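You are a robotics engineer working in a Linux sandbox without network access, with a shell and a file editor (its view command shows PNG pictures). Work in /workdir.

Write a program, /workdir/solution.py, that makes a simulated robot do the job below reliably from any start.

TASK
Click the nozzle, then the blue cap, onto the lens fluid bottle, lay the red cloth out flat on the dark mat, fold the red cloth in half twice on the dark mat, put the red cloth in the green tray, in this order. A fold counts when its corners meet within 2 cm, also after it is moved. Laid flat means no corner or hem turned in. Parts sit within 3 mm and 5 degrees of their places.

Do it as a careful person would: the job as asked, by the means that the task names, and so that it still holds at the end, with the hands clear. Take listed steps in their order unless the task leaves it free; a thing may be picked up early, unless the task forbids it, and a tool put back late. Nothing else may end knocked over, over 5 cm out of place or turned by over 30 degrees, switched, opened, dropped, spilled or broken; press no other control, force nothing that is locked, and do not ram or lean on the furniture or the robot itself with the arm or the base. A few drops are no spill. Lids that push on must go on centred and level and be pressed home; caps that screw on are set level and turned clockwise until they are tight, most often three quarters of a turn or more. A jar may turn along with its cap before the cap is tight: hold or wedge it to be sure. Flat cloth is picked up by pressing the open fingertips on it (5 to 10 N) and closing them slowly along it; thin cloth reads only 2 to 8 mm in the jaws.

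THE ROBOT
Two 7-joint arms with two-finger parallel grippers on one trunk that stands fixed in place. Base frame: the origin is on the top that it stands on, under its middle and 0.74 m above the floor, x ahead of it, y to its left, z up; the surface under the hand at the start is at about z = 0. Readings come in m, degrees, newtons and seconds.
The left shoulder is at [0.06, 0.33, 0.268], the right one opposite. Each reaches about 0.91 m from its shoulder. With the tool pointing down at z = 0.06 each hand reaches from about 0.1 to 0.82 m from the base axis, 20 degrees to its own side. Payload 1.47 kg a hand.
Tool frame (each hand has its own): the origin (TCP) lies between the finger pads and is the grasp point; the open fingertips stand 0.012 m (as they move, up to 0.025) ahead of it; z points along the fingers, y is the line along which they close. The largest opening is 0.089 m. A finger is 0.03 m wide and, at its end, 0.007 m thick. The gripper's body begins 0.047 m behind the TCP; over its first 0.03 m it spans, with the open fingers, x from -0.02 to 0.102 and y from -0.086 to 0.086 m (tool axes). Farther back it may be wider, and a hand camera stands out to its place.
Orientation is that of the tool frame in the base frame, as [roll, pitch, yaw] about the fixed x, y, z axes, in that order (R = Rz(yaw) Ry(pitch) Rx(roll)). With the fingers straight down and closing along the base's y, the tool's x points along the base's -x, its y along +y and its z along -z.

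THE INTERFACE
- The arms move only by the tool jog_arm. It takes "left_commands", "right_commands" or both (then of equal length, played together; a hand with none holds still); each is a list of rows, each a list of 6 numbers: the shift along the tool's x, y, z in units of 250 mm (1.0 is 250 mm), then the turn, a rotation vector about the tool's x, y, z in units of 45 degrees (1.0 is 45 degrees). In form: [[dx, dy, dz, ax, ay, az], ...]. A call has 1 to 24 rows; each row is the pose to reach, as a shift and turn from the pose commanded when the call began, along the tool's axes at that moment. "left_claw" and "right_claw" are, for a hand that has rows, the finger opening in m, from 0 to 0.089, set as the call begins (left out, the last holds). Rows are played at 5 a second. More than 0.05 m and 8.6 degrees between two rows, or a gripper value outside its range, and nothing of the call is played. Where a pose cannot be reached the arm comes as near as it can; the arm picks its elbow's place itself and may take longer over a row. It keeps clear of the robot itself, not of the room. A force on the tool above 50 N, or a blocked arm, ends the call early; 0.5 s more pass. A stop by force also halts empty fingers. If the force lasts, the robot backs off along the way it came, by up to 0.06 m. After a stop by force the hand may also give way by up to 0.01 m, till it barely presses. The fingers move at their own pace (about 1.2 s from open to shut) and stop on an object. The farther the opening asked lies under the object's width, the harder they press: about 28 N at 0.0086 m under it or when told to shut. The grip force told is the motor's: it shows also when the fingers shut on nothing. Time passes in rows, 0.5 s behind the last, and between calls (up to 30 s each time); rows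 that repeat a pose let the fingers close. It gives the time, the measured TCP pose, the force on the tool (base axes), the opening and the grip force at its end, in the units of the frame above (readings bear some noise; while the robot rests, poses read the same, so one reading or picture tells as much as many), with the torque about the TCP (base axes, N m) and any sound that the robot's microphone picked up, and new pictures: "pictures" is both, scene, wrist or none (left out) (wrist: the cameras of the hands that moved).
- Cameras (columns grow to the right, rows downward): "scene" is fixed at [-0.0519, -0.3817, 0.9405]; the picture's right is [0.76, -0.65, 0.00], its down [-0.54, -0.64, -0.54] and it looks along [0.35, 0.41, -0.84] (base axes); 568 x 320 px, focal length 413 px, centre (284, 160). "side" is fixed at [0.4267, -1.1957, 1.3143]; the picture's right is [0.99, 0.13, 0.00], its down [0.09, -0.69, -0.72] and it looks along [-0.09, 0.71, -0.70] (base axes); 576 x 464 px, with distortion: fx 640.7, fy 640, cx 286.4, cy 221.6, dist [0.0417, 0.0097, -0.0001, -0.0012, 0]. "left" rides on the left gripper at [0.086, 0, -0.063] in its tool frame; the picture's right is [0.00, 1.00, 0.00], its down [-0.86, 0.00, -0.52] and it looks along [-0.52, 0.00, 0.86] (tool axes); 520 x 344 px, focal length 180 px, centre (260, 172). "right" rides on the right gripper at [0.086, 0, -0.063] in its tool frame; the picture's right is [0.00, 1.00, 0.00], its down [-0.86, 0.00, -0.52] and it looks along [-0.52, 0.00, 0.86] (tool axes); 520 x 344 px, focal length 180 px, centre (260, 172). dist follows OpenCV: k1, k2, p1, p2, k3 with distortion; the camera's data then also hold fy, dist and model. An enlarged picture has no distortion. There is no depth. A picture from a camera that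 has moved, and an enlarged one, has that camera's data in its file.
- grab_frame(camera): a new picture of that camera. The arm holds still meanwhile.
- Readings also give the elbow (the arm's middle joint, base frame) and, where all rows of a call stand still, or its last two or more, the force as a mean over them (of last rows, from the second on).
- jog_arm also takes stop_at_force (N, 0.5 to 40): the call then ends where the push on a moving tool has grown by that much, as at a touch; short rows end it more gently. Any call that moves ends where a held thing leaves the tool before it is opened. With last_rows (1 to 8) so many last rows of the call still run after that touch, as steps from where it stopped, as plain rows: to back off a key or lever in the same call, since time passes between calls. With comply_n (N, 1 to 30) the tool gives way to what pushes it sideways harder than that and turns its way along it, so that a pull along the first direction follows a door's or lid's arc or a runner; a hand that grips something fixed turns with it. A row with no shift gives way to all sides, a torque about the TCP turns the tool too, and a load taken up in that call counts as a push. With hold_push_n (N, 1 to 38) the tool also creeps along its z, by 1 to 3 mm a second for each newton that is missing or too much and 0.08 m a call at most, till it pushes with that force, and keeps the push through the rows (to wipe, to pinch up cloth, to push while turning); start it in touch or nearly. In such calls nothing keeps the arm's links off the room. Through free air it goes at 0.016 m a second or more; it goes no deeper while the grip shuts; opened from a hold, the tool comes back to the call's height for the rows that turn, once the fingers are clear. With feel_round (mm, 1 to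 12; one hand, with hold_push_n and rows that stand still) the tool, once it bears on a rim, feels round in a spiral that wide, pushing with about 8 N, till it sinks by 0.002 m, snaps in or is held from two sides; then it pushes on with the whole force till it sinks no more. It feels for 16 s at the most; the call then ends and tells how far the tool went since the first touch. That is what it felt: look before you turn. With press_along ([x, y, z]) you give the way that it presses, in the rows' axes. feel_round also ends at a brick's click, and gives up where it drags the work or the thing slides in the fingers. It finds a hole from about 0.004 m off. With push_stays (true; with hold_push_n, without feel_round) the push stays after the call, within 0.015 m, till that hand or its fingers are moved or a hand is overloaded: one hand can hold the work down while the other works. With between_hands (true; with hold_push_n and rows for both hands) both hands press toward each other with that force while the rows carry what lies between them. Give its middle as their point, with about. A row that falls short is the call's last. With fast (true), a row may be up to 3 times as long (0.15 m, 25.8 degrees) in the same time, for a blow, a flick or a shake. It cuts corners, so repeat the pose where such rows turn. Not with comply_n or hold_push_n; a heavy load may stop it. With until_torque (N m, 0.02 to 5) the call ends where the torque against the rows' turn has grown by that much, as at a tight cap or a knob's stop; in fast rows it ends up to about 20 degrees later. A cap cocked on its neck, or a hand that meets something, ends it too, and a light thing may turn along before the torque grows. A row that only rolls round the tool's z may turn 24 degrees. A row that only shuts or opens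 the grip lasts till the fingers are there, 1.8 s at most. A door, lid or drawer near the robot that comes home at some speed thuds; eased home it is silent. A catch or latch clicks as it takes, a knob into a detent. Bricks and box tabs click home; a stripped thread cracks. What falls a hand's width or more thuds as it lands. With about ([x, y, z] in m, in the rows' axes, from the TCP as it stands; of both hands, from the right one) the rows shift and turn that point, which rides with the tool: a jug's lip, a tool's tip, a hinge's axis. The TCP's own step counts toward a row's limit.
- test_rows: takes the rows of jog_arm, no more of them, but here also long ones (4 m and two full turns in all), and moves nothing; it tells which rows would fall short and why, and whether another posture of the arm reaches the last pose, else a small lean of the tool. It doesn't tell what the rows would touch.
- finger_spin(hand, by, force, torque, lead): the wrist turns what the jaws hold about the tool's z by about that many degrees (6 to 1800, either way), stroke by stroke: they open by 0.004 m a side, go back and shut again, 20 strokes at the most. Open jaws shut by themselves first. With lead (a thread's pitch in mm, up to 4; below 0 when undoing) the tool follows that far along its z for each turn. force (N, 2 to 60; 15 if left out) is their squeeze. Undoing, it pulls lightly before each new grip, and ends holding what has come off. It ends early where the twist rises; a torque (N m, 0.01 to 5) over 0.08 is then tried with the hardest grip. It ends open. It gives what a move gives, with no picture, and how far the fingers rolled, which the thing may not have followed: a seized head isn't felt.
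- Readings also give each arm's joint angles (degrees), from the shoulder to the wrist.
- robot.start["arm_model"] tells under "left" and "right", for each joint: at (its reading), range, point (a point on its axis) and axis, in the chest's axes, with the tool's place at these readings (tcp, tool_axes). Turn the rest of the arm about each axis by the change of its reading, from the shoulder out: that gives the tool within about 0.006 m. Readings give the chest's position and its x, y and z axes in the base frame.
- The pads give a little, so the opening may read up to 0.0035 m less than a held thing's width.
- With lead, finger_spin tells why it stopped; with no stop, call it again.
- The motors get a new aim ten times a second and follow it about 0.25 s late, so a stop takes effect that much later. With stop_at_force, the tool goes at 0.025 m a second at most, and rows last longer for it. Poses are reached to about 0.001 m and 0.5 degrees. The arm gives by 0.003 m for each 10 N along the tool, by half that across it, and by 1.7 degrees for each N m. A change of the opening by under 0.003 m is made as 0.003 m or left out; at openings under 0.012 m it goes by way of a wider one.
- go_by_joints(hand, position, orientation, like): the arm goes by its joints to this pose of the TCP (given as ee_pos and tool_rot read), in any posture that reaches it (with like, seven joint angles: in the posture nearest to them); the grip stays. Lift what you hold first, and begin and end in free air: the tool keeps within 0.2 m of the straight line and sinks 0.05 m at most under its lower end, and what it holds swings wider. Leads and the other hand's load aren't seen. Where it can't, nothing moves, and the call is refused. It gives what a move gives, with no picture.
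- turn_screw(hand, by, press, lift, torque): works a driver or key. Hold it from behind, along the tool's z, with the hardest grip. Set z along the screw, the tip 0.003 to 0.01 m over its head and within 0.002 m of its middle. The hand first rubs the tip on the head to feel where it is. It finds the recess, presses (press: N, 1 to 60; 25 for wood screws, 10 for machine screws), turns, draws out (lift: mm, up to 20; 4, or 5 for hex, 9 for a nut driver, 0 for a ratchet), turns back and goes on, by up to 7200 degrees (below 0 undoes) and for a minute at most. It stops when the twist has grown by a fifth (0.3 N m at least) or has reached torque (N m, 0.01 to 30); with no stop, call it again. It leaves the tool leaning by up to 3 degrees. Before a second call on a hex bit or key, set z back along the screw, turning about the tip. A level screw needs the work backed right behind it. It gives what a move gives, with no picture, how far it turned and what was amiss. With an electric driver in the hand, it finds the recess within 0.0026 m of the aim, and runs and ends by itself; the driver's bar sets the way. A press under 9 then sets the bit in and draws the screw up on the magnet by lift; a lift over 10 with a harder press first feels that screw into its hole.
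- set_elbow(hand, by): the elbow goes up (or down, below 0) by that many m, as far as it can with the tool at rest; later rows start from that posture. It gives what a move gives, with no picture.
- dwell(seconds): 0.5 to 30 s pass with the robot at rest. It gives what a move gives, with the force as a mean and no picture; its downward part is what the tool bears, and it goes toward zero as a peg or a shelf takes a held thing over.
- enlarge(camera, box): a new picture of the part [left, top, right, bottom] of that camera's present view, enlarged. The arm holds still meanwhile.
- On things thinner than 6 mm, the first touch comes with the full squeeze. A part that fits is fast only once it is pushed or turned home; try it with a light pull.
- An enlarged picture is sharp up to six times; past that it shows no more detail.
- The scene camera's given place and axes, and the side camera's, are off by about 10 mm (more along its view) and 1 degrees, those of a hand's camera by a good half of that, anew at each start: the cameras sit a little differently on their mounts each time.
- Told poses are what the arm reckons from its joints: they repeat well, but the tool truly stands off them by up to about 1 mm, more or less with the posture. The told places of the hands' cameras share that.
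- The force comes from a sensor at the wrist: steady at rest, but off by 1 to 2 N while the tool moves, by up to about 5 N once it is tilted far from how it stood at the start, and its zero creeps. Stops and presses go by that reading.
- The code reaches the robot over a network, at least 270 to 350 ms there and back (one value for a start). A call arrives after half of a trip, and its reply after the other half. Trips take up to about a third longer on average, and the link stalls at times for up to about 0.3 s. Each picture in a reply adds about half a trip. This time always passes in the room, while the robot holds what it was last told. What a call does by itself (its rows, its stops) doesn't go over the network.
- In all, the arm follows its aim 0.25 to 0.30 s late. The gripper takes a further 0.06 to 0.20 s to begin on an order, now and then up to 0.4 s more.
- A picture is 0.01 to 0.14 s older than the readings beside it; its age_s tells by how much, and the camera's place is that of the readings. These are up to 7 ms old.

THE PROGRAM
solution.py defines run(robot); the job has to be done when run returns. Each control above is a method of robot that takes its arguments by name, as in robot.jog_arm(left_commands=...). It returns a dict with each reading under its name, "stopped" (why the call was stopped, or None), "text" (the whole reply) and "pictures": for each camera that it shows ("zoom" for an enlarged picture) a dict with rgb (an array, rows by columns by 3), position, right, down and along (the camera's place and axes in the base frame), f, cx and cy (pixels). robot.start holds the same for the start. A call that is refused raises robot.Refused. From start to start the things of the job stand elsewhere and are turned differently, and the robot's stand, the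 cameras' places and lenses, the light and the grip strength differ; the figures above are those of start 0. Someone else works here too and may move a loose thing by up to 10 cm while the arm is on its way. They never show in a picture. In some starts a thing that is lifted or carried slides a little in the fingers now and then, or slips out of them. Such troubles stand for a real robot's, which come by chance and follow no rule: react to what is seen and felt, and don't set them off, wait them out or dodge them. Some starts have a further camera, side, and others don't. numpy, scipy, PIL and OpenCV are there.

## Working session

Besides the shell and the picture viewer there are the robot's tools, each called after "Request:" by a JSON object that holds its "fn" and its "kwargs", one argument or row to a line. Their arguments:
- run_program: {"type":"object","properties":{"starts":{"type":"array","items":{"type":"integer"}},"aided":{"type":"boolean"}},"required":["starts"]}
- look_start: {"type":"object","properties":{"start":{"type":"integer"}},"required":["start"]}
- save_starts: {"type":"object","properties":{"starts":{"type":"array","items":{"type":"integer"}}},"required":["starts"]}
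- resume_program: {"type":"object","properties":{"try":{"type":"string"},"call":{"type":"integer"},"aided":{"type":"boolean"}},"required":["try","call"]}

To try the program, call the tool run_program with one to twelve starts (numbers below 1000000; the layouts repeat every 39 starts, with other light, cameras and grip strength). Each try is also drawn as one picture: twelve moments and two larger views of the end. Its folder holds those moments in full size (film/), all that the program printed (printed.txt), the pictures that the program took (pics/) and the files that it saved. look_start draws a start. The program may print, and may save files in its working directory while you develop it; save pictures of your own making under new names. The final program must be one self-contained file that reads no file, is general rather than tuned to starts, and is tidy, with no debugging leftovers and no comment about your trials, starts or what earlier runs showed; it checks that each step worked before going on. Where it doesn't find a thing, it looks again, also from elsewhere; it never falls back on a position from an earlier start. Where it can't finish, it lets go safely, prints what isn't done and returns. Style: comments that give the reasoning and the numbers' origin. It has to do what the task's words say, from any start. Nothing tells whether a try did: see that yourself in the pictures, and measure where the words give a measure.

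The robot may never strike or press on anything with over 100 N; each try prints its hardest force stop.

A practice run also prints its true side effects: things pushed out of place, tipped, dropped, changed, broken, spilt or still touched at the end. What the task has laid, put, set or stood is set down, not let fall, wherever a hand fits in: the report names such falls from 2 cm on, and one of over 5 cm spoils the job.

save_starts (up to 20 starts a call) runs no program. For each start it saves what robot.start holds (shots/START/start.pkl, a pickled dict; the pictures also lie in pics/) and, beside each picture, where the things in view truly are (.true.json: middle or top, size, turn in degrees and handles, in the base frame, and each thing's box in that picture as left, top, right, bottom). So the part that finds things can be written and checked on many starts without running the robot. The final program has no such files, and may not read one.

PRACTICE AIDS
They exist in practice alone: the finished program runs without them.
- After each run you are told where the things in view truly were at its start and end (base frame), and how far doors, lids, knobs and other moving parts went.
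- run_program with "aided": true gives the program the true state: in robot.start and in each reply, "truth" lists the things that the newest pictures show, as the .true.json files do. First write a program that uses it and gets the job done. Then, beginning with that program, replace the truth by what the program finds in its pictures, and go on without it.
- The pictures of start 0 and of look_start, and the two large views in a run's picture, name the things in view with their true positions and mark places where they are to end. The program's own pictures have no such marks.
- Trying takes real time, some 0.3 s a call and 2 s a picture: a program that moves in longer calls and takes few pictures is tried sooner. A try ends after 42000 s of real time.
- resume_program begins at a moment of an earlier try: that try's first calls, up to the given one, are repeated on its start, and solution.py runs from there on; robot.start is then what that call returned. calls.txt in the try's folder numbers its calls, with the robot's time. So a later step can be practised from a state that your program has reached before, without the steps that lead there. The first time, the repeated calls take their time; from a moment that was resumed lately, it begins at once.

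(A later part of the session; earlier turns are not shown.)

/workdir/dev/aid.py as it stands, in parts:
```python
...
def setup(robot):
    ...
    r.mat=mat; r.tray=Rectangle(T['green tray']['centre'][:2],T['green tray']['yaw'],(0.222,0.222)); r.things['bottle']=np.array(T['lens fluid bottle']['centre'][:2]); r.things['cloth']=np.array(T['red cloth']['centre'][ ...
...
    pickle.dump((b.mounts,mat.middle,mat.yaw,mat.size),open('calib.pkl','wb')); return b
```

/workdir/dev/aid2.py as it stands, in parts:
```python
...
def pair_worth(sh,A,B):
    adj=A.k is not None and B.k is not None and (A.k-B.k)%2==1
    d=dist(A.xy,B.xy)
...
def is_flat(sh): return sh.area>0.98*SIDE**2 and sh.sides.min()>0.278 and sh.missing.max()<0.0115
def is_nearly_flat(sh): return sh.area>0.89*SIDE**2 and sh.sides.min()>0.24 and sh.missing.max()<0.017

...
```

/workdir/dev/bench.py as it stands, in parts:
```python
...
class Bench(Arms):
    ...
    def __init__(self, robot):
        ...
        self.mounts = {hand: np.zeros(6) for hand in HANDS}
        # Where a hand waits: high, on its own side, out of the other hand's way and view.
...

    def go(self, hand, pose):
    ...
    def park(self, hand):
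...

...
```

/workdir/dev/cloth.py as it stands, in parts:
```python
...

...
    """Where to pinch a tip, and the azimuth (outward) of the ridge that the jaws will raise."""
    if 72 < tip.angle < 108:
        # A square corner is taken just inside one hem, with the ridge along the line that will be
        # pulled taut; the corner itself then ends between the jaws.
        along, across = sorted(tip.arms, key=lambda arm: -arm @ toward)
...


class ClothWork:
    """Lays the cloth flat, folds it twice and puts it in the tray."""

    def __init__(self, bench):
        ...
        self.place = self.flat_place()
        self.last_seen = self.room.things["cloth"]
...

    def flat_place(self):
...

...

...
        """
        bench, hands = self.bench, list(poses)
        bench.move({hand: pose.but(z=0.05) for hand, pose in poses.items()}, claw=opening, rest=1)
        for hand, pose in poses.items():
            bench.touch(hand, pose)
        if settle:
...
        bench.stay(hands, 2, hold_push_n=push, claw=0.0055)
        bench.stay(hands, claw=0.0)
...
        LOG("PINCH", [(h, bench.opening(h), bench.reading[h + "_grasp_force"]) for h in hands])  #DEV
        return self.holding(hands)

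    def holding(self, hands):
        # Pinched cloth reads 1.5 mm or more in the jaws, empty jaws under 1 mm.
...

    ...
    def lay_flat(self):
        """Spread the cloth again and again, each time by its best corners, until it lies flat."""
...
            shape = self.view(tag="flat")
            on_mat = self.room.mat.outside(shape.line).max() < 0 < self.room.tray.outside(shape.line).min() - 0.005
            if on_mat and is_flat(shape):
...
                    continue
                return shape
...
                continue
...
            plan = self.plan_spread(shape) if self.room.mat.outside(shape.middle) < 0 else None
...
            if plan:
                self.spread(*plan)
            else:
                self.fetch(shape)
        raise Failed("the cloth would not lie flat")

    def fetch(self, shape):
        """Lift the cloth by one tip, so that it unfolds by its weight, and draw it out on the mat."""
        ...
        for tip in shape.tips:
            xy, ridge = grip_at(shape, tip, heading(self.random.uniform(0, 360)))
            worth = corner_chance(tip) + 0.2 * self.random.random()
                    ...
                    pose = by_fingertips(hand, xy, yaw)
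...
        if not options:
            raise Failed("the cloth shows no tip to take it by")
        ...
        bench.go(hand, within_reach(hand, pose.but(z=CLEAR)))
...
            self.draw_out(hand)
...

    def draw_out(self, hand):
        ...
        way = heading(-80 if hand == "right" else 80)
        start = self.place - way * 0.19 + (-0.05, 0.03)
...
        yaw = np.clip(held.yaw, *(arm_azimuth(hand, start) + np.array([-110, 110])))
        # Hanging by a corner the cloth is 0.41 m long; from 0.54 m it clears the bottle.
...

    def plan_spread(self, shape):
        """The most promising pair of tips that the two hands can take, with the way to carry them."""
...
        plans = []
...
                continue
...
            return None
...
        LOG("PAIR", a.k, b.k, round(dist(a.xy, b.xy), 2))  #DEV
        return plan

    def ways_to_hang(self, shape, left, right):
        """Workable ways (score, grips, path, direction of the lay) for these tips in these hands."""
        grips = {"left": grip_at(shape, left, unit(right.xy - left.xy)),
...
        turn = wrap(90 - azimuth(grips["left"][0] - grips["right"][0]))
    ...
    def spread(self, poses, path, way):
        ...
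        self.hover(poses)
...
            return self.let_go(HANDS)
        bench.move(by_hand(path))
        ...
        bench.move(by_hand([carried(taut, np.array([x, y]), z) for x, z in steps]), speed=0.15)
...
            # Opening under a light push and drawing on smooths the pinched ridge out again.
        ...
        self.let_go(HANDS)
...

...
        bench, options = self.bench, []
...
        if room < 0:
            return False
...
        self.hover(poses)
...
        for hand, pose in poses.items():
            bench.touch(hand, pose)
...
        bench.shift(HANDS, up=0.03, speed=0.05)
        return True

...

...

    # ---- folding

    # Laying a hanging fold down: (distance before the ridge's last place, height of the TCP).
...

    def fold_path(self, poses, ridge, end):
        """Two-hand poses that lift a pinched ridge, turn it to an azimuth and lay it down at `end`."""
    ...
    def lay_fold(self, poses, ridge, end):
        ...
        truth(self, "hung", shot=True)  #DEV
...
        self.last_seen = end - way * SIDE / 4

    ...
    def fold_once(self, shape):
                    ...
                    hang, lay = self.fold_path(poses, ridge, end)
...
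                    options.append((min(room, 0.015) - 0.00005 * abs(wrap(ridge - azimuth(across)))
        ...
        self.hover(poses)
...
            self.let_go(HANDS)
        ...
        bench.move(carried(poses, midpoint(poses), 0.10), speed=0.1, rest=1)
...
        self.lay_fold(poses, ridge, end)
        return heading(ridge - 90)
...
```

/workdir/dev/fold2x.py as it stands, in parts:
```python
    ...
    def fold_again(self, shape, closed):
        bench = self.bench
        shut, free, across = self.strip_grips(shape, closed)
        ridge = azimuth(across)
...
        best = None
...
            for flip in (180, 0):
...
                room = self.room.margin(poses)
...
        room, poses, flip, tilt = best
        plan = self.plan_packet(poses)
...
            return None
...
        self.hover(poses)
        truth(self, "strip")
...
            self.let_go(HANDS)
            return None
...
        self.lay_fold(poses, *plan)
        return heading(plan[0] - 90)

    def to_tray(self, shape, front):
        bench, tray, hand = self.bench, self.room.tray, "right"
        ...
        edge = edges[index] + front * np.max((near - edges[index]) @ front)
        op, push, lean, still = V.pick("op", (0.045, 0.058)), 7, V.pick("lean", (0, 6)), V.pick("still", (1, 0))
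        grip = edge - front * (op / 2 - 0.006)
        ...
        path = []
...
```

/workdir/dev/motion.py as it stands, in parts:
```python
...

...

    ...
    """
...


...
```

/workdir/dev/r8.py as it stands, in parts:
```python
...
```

```bash
cd /workdir
python3 - <<'E'
def sub(p,*pairs):
    s=open(p).read()
    for a,b in zip(pairs[::2],pairs[1::2]):
        assert s.count(a)==1,(p,a,s.count(a)); s=s.replace(a,b)
    open(p,'w').write(s)
def between(p,a,b,new):
    s=open(p).read(); i=s.index(a); j=s.index(b,i) if b else len(s); open(p,'w').write(s[:i]+new+s[j:])
import os; os.chdir('/workdir/dev')
between('motion.py','def within_reach','class Arms','''def within_reach(hand, pose):
    """The pose, leant outward or inward as far as the arm needs.

    By the arm model the wrist can be 0.135 to 0.649 m from the shoulder; these limits leave some bend.
    """
    outward = heading(arm_azimuth(hand, pose.xy)) * (1 if stretch(hand, pose) > 0.4 else -1)
    for lean in range(0, 70, 2):
        leant = pose.but(lean=pose.lean + outward * lean)
        if 0.155 < stretch(hand, leant) < 0.62:
            break
    return leant


''')
sub('space.py','''room += [0.64 - stretch(hand, pose) + 0.01, arm_radius(hand, pose.xy) - 0.16,''','''room += [0.645 - stretch(hand, pose), stretch(hand, pose) - 0.138, arm_radius(hand, pose.xy) - 0.15,''',
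'''                     # Window and wall stand close behind the mat: stay within 8 cm of its far edge.
                     self.mat.middle[0] + self.mat.size[0] / 2 + 0.08 - (own[:, 0] + own[:, 3]).max(),
''','''                     # A wall stands 10 cm behind the mat, and further right a window sill juts out to 6 cm.
                     self.mat.middle[0] + self.mat.size[0] / 2
                     - (own[:, 0] + own[:, 3] - np.where(own[:, 1] - own[:, 3] < self.mat.middle[1] - 0.1, 0.055, 0.085)).max(),
''','''            if pose.z < 0.055:
                room.append(self.tray.outside(pose.xy) - 0.025)''','''            if pose.z < 0.055:
                room.append(abs(self.tray.outside(pose.xy)) - 0.025)''')
sub('bench.py','''# Where a hand waits: high, on its own side, out of the other hand's way and view.
PARK = {"left": Pose((0.28, 0.48), 0.30, 20), "right": Pose((0.33, -0.27), 0.30, 0)}
''','','        self.parked = {}\n','''        # Where a hand waits: high, on its own side, out of the other hand's way and view.
        self.parking = {"left": Pose((0.26, 0.48), 0.28, 10), "right": Pose((0.33, -0.27), 0.30, 0)}
''','''        if dist(self.aim[hand].p, PARK[hand].p) > 0.01:
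            self.go(hand, PARK[hand])''','''        if dist(self.aim[hand].p, self.parking[hand].p) > 0.01:
            self.go(hand, self.parking[hand])''')
sub('aid.py',"    pickle.dump((b.mounts","    b.parking['left']=Pose((0.26,max(0.48,mat.middle[1]+0.36)),0.28,10)\n    pickle.dump((b.mounts")
between('cloth.py','def grip_at','class ClothWork','''def grip_at(shape, tip, toward):
    """Where to pinch a tip, and the azimuth (outward) of the ridge that the jaws will raise."""
    if 72 < tip.angle < 108:
        # A square corner is taken just inside one hem, with the ridge along the line that will be
        # pulled taut; the corner itself then ends between the jaws.
        along, across = sorted(tip.arms, key=lambda arm: -arm @ toward)
        grip = tip.xy + along * 0.012 + across * 0.030
        if shape.depth(grip) > 0.007:
            return grip, azimuth(-along)
    # Otherwise go in toward the bulk of the cloth nearby until both fingers are on it, or nearly.
    cloth = shape.plan.place(np.argwhere(shape.mask)[::5, ::-1])
    inward = unit(cloth[np.linalg.norm(cloth - tip.xy, axis=1) < 0.05].mean(axis=0) - tip.xy)
    return tip.xy + inward * np.interp(tip.angle, (60, 100), (0.034, 0.026)), azimuth(-inward)


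''')
sub('cloth.py','grip_at(tip, heading','grip_at(shape, tip, heading',
'''{"left": grip_at(left, unit(right.xy - left.xy)), "right": grip_at(right, unit(left.xy - right.xy))}''','''{"left": grip_at(shape, left, unit(right.xy - left.xy)),
                 "right": grip_at(shape, right, unit(left.xy - right.xy))}''',
'''        self.last_seen = self.room.things["cloth"]
''','''        self.last_seen = self.room.things["cloth"]
        self.last_held, self.last_area = [], 0.0
''','''                    room = min(self.room.margin({hand: pose}), 0.01) - 0.002 * np.linalg.norm(pose.lean)
                    twist = abs(pose.yaw - arm_azimuth(hand, xy))
                    options.append((worth + 100 * room - twist / 1000 - arm_radius(hand, xy), hand, pose))
''','''                    strain = np.linalg.norm(pose.lean) / 30 + abs(pose.yaw - arm_azimuth(hand, xy)) / 1000
                    if self.room.margin({hand: pose}) > 0:
                        options.append((worth - strain - arm_radius(hand, xy), hand, pose))
''','''        start = self.place - way * 0.19 + (-0.05, 0.03)
''','''        start = self.place - way * 0.19 + (-0.05, 0.03)
        start[1] = np.clip(start[1], self.room.mat.middle[1] - 0.13, bench.parking["left"].xy[1] - 0.22)
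''')
between('cloth.py','    def pinch','    def holding','''    def pinch(self, poses, opening=0.045, push=5.0, settle=3):
        """Pinch up the cloth under each hand; returns the hands that hold it.

        The tool sinks no further while the jaws move, so only the push that has built up in the
        `settle` rows before bears on the cloth: little of it takes one layer, more takes two.
        """
        bench, hands = self.bench, list(poses)
        bench.move({hand: pose.but(z=0.05) for hand, pose in poses.items()}, claw=opening, rest=1)
        for hand, pose in poses.items():
            bench.touch(hand, pose)
        if settle:
            bench.stay(hands, settle, hold_push_n=push)
        bench.stay(hands, 2, hold_push_n=push, claw=0.0055)
        bench.stay(hands, claw=0.0)
        bench.shift(hands, up=0.02, speed=0.1, rest=1)
        LOG("PINCH", [(h, bench.opening(h), bench.reading[h + "_grasp_force"]) for h in hands])  #DEV
        return self.holding(hands)

''')
sub('cloth.py','if self.pinch({hand: pose}):','if self.pinch({hand: pose}, push=6.0, settle=0):','''        if len(self.pinch(poses)) < 2:
            return self.let_go(HANDS)''','''        if len(self.pinch(poses, push=6.0, settle=0)) < 2:
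            return self.let_go(HANDS)''','max(mat.middle[0] - 0.15, 0.25)','0.31','''        if span < 0.3 and V.pick("release", (0, 1)):''','''        if span < 0.3:''',
'''        self.last_seen = np.array([end - way * 0.13, y])''','''        self.last_seen, self.last_held = np.array([end - way * 0.13, y]), [bench.aim[hand].xy for hand in HANDS]''')
between('cloth.py','        ironed = 0\n        for _','    def fetch','''        smoothed = squared = 0
        for _ in range(ROUNDS):
            shape = self.view(tag="flat")
            on_mat = self.room.mat.outside(shape.line).max() < 0 < self.room.tray.outside(shape.line).min() - 0.005
            if on_mat and is_flat(shape):
                if squared < 3 and self.square_up(shape):
                    squared += 1
                    continue
                return shape
            if on_mat and is_nearly_flat(shape) and smoothed < 2 and self.smooth(shape):
                smoothed += 1
                continue
            smoothed = squared = 0
            plan = self.plan_spread(shape) if self.room.mat.outside(shape.middle) < 0 else None
            self.last_held, self.last_area = [], shape.area
            if plan:
                self.spread(*plan)
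            else:
                self.fetch(shape)
        raise Failed("the cloth would not lie flat")

''')
between('cloth.py','        pairs = [(pair_worth','    def ways_to_hang','''        stuck = shape.area < self.last_area + 0.04 * SIDE ** 2
        plans = []
        for worth, a, b in sorted(((pair_worth(shape, a, b), a, b) for index, a in enumerate(shape.tips)
                                   for b in shape.tips[:index] if dist(a.xy, b.xy) > 0.15), key=lambda pair: -pair[0])[:8]:
            ways = [*self.ways_to_hang(shape, a, b), *self.ways_to_hang(shape, b, a)]
            if not ways:
                continue
            _, poses, path, way = max(ways, key=lambda option: option[0])
            # The same two tips again would only bring the same result.
            again = sum(min(dist(xy, a.xy), dist(xy, b.xy)) < 0.06 for xy in self.last_held) == 2
            worth += 0.3 * (way > 0) - 2.0 * (again and stuck) + 0.2 * self.random.random()
            plans.append((worth, (a, b), (poses, path, way)))
        if not plans:
            return None
        _, (a, b), plan = max(plans, key=lambda option: option[0])
        LOG("PAIR", a.k, b.k, round(dist(a.xy, b.xy), 2))  #DEV
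        return plan

''')
between('cloth.py','    def iron','    # ---- folding','''    def pull_apart(self, shape, a, b, by):
        """Press shut fingertips on two corners and slide them apart. False if the hands can't."""
        bench, options = self.bench, []
        spots = [shape.corners[k] + unit(shape.middle - shape.corners[k]) * (0.02 + max(0, shape.missing[k])) for k in (a, b)]
        for ends in (spots, spots[::-1]):
            for turns in ((0, 0), (90, -90), (180, -90), (90, 180), (0, 180), (180, 0)):
                poses = {hand: by_fingertips(hand, xy, turn) for hand, xy, turn in zip(HANDS, ends, turns)}
                apart = carried(poses, midpoint(poses), FINGERTIP, wider=by)
                room = min(self.room.margin(poses), self.room.margin(apart), 0.015)
                options.append((room - sum(np.linalg.norm(pose.lean) for pose in poses.values()) / 3000, poses, apart))
        room, poses, apart = max(options, key=lambda option: option[0])
        LOG("PULL", a, b, round(by, 3), "room %.3f" % room)  #DEV
        if room < 0:
            return False
        mark(self, [p.xy for p in poses.values()], "pull")  #DEV
        bench.park("right")
        self.hover(poses)
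        bench.move({hand: pose.but(z=0.045) for hand, pose in poses.items()}, claw=0.012, rest=1)
        for hand, pose in poses.items():
            bench.touch(hand, pose)
        bench.stay(HANDS, 2, hold_push_n=4)
        bench.move({hand: apart[hand].but(z=bench.aim[hand].z) for hand in HANDS}, speed=0.02, rest=2, hold_push_n=4)
        bench.shift(HANDS, up=0.03, speed=0.05)
        return True

    def smooth(self, shape):
        """Pull every short hem straight, which takes out the ridges that cross it."""
        return any([self.pull_apart(shape, k, (k + 1) % 4, SIDE + 0.02 - shape.sides[k])
                    for k in range(4) if shape.sides[k] < SIDE - 0.006])

    def square_up(self, shape):
        """Pull the shorter diagonal out. A woven cloth keeps a skew, and the folds would double it."""
        diagonals = np.linalg.norm(shape.corners[:2] - shape.corners[2:], axis=1)
        short = int(np.argmin(diagonals))
        LOG("SKEW", diagonals)  #DEV
        return np.ptp(diagonals) > 0.007 and self.pull_apart(shape, short, short + 2, np.ptp(diagonals) / 2 + V.pick("over", (0.003, 0.007)))

''')
between('cloth.py','    # Laying a hanging fold','    def fold_path','''    # Laying a hanging fold down: (distance before the ridge's last place, height of the TCP).
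    LAY = ((0.235, 0.19), (0.225, 0.16), (0.16, 0.14), (0.03, 0.05), (0.015, 0.034))

''')
between('cloth.py','        bench.move(by_hand(lay[1:]), speed=0.12)','        self.last_seen = end - way * SIDE / 4','''        lay_trials(self, lay, end, way)
''')
sub('cloth.py','''        if len(self.pinch(poses, push=6.0)) < 2:''','''        if len(self.pinch(poses, 0.05, 6.0)) < 2:''','''        if V.pick("taut1", (0, 1)):
            poses, _ = self.pull_taut(SIDE - 0.015)
''','''        poses = carried(poses, midpoint(poses), 0.10, wider=V.pick("wider", (0.0, 0.006)) + max(0, SIDE - 0.03 - dist(poses["left"].xy, poses["right"].xy)))
''','''                    room = self.path_room([poses, hang[0], hang[-1], lay[-1]])''','''                    room = self.path_room([poses, hang[0], hang[-1], lay[1], lay[-1]])''')
between('fold2x.py','        for attempt in range(3):','    def to_tray','''        shut, free, across = self.strip_grips(shape, closed)
        ridge = azimuth(across)
        op, push, inside = V.pick("op", (0.055, 0.066)), V.pick("push", (8, 12)), V.pick("inside", (0.018, 0.024))
        best = None
        for tilt in (4, 8, 12, 16, 20, 24):
            for flip in (180, 0):
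                poses = {"left": by_fingertips("left", shut - across * 0.013, ridge, -across * tilt),
                         "right": by_fingertips("right", free + across * inside, ridge + flip, across * tilt / 4)}
                room = self.room.margin(poses)
                if best is None or min(room, 0.008) > best[0] + 0.001:
                    best = (min(room, 0.008), poses, flip, tilt)
        room, poses, flip, tilt = best
        plan = self.plan_packet(poses)
        LOG("FOLD2", "room %.3f" % room, "flip", flip, "tilt", tilt, "ridge %.0f" % ridge, "sides", shape.sides)
        if room < -0.003 or plan is None:
            return None
        mark(self, [p.xy for p in poses.values()], "op%.0f F%d in%.0f" % (op * 1000, push, inside * 1000))
        self.hover(poses)
        truth(self, "strip")
        if len(self.pinch(poses, op, push)) < 2:
            self.let_go(HANDS)
            return None
        truth(self, "B", shot=True); keep(self, "right", "own"); keep(self, "left", "after")
        self.lay_fold(poses, *plan)
        return heading(plan[0] - 90)

''')
sub('fold2x.py','''V.pick("op", (0.05, 0.06, 0.07)), V.pick("push", (6, 11)), V.pick("lean", (0, 6)), V.pick("still", (1, 1, 1, 0))''','''V.pick("op", (0.045, 0.058)), 7, V.pick("lean", (0, 6)), V.pick("still", (1, 0))''',
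'''key=lambda p: abs(p.yaw - arm_azimuth(hand, grip)))''','''key=lambda p: -self.room.margin({hand: p.but(xy=tray.middle + front * 0.05, z=0.06)}))''',
'''        held = self.tighten([hand])
''','''        bench.stay([hand], claw=0.0)
        bench.shift([hand], up=0.012, speed=0.1, rest=1)
        held = self.holding([hand])
''','V.pick("top", (0.062, 0.075))','V.pick("top", (0.08, 0.10))','''        truth(self, "in", shot=True)
''','''        truth(self, "in", shot=True); LOG("TRAYMOVED", dist(bench.robot.truth["green tray"]["centre"][:2], tray.middle))
''')
between('aid2.py','    return corner_chance(A)','def is_flat','''    d=dist(A.xy,B.xy)
    return corner_chance(A)+corner_chance(B)+adj*1.5+min(d,0.3)*4-2.0*(d>0.34 and sh.area>0.40*SIDE**2)
''')
sub('aid2.py','sh.area>0.99*SIDE**2 and sh.sides.min()>0.28 and sh.missing.max()<0.010','sh.area>0.98*SIDE**2 and sh.sides.min()>0.278 and sh.missing.max()<0.0115')
open('aid2.py','a').write('''
LAYS={'old':((0.18,0.165),(0.13,0.14),(0.03,0.05),(0.015,0.034)),
 'skim150':((0.225,0.152),(0.16,0.148),(0.03,0.05),(0.015,0.034)),
 'skim135':((0.225,0.155),(0.215,0.137),(0.15,0.133),(0.03,0.05),(0.015,0.034)),
 'slope':((0.225,0.16),(0.015,0.036)),
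 'lowdrag':((0.225,0.16),(0.18,0.135),(0.09,0.05),(0.015,0.036)),
 'middrag':((0.225,0.16),(0.15,0.09),(0.06,0.085),(0.015,0.036))}
def offsets(C,way,mid):
    a=(C[:,:2]-mid)@way; s=(C[:,:2]-mid)@left_of(way); o=np.argsort(s)
    if np.ptp(s)>0.15: return 'across',[round(1000*abs(a[i]-a[j])) for i,j in (o[:2],o[2:])],'along',[round(1000*abs(s[i]-s[j])) for i,j in (o[:2],o[2:])]
    return 'spread %.0f'%(1000*spread_of(C)),'a',(a*1000).round(),'s',(s*1000).round(),'z',(C[:,2]*1000).round()
def lay_trials(w,lay,end,way):
    b=w.bench; at=lambda before,z:carried(lay[-1],end-way*before,z); names=[list(LAYS)[i] for i in V.rng.permutation(len(LAYS))[:NTRIALS]]
    for n,name in enumerate(names):
        first=LAYS[name][0][0]
        if n: b.move(by_hand([at(0.10,0.12),at(0.16,0.19)]),speed=0.15)
        b.move(by_hand([at(first+0.01,0.19)]),speed=0.1,rest=3)
        b.move(by_hand([at(*p) for p in LAYS[name]]),speed=0.12,rest=1)
        LOG('LAID',n,name,*offsets(truth(w,'laid'),way,end))
    rel=V.pick('rel',('old','low','drop'))
    if rel=='old': b.stay(HANDS,2,claw=0.02); path=((-0.01,0.04),(-0.015,CLEAR))
    elif rel=='low': b.stay(HANDS,2,claw=0.014); path=((0.012,0.032),(-0.03,0.032),(-0.035,CLEAR))
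    else: b.move(by_hand([at(0.01,0.045)]),speed=0.05); b.stay(HANDS,2,claw=0.03); path=((-0.025,0.045),(-0.035,CLEAR))
    b.move(by_hand([at(*p) for p in path]),speed=0.08)
    LOG('RELEASED',rel,*offsets(truth(w,'released'),way,end),'top',b.robot.truth['red cloth']['top_z'])
''')
sub('r8.py','CYCLES=2; LIMIT=1300','CYCLES=1; LIMIT=1300; ROUNDS=10; NTRIALS=4')
E
./build.sh motion vision space clothsee bench cloth fold2x devtools aid aid2 r8 && python3 tools/t_plan.py
```

```text
1 [ 0.03 -0.06] FOLD1 room 0.013 125 [0.4744 0.2016] 90 strip [ 0.06 -0.07] m2 0.009 ['PACKET cost 29 35 [0.4166 0.0506] turn -14'] 1.2s
5 [0.03 0.04] FOLD1 room 0.013 125 [0.4644 0.2516] 90 strip [0.   0.03] m2 0.013 [] 1.9s
9 [0.03 0.05] FOLD1 room 0.013 125 [0.4644 0.2016] 90 strip [ 0.   -0.02] m2 0.010 ['PACKET cost 42 40 [0.3516 0.0645] turn 15'] 1.6s
10 [ 0.03 -0.06] FOLD1 room 0.013 125 [0.4744 0.2266] 90 strip [ 0.06 -0.04] m2 0.010 [] 3.2s
13 [ 0.03 -0.01] FOLD1 room 0.013 125 [0.4744 0.2516] 90 strip [ 0.06 -0.02] m2 0.012 ['PACKET cost 48 40 [0.3316 0.0545] turn 17'] 1.9s
17 [0.03 0.01] FOLD1 room 0.013 125 [0.4444 0.2266] 90 strip [ 0.03 -0.04] m2 0.013 [] 3.0s
20 [ 0.03 -0.01] FOLD1 room 0.013 125 [0.4744 0.2516] 90 strip [ 0.06 -0.02] m2 0.012 [] 2.7s
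22 [0.03 0.02] FOLD1 room 0.011 133 [0.488  0.3094] 179 strip [0.03 0.03] m2 0.004 [] 1.9s
23 [0.03 0.02] FOLD1 room 0.013 125 [0.4644 0.1766] 90 strip [0.   0.06] m2 0.008 ['PACKET cost 26 20 [ 0.4498 -0.0781] turn -4'] 0.9s
24 [0.03 0.02] FOLD1 room 0.013 125 [0.4444 0.2266] 90 strip [ 0.03 -0.04] m2 0.013 [] 2.7s
27 [0.03 0.  ] FOLD1 room 0.013 125 [0.4744 0.2266] 90 strip [ 0.06 -0.04] m2 0.010 [] 2.7s
30 [0.03 0.04] FOLD1 room 0.013 125 [0.4644 0.2016] 90 strip [0.   0.03] m2 0.010 ['PACKET cost 44 40 [0.3516 0.0745] turn -17'] 1.1s
33 [0.03 0.05] FOLD1 room 0.013 125 [0.4644 0.2516] 90 strip [0.   0.03] m2 0.013 ['PACKET cost 33 40 [0.3816 0.0645] turn 11'] 0.3s
34 [0.03 0.05] FOLD1 room -0.001 125 [0.4744 0.3266] 179 strip [0.06 0.06] m2 -0.005 [] 1.9s
```

```bash
cd /workdir && wc -l dev/*.py && cat build.sh
```

```text
    36 dev/aid.py
    32 dev/aid2.py
    65 dev/bench.py
   392 dev/cloth.py
    88 dev/clothsee.py
    40 dev/devtools.py
    23 dev/e1.py
    24 dev/e2.py
    24 dev/e3.py
    18 dev/e4.py
    86 dev/fold2x.py
    92 dev/lib0.py
   206 dev/motion.py
     3 dev/r6.py
     9 dev/r7.py
    18 dev/r8.py
    55 dev/space.py
   207 dev/vision.py
    37 dev/x1.py
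    18 dev/x2.py
    34 dev/x3.py
    56 dev/x4.py
   133 dev/x5.py
   110 dev/x6.py
    69 dev/x7.py
    34 dev/xbase.py
  1909 total
#!/bin/sh
cd /workdir; f=""; for p in "$@"; do f="$f dev/$p.py"; done; cat $f > solution.py; python3 -m py_compile solution.py
```

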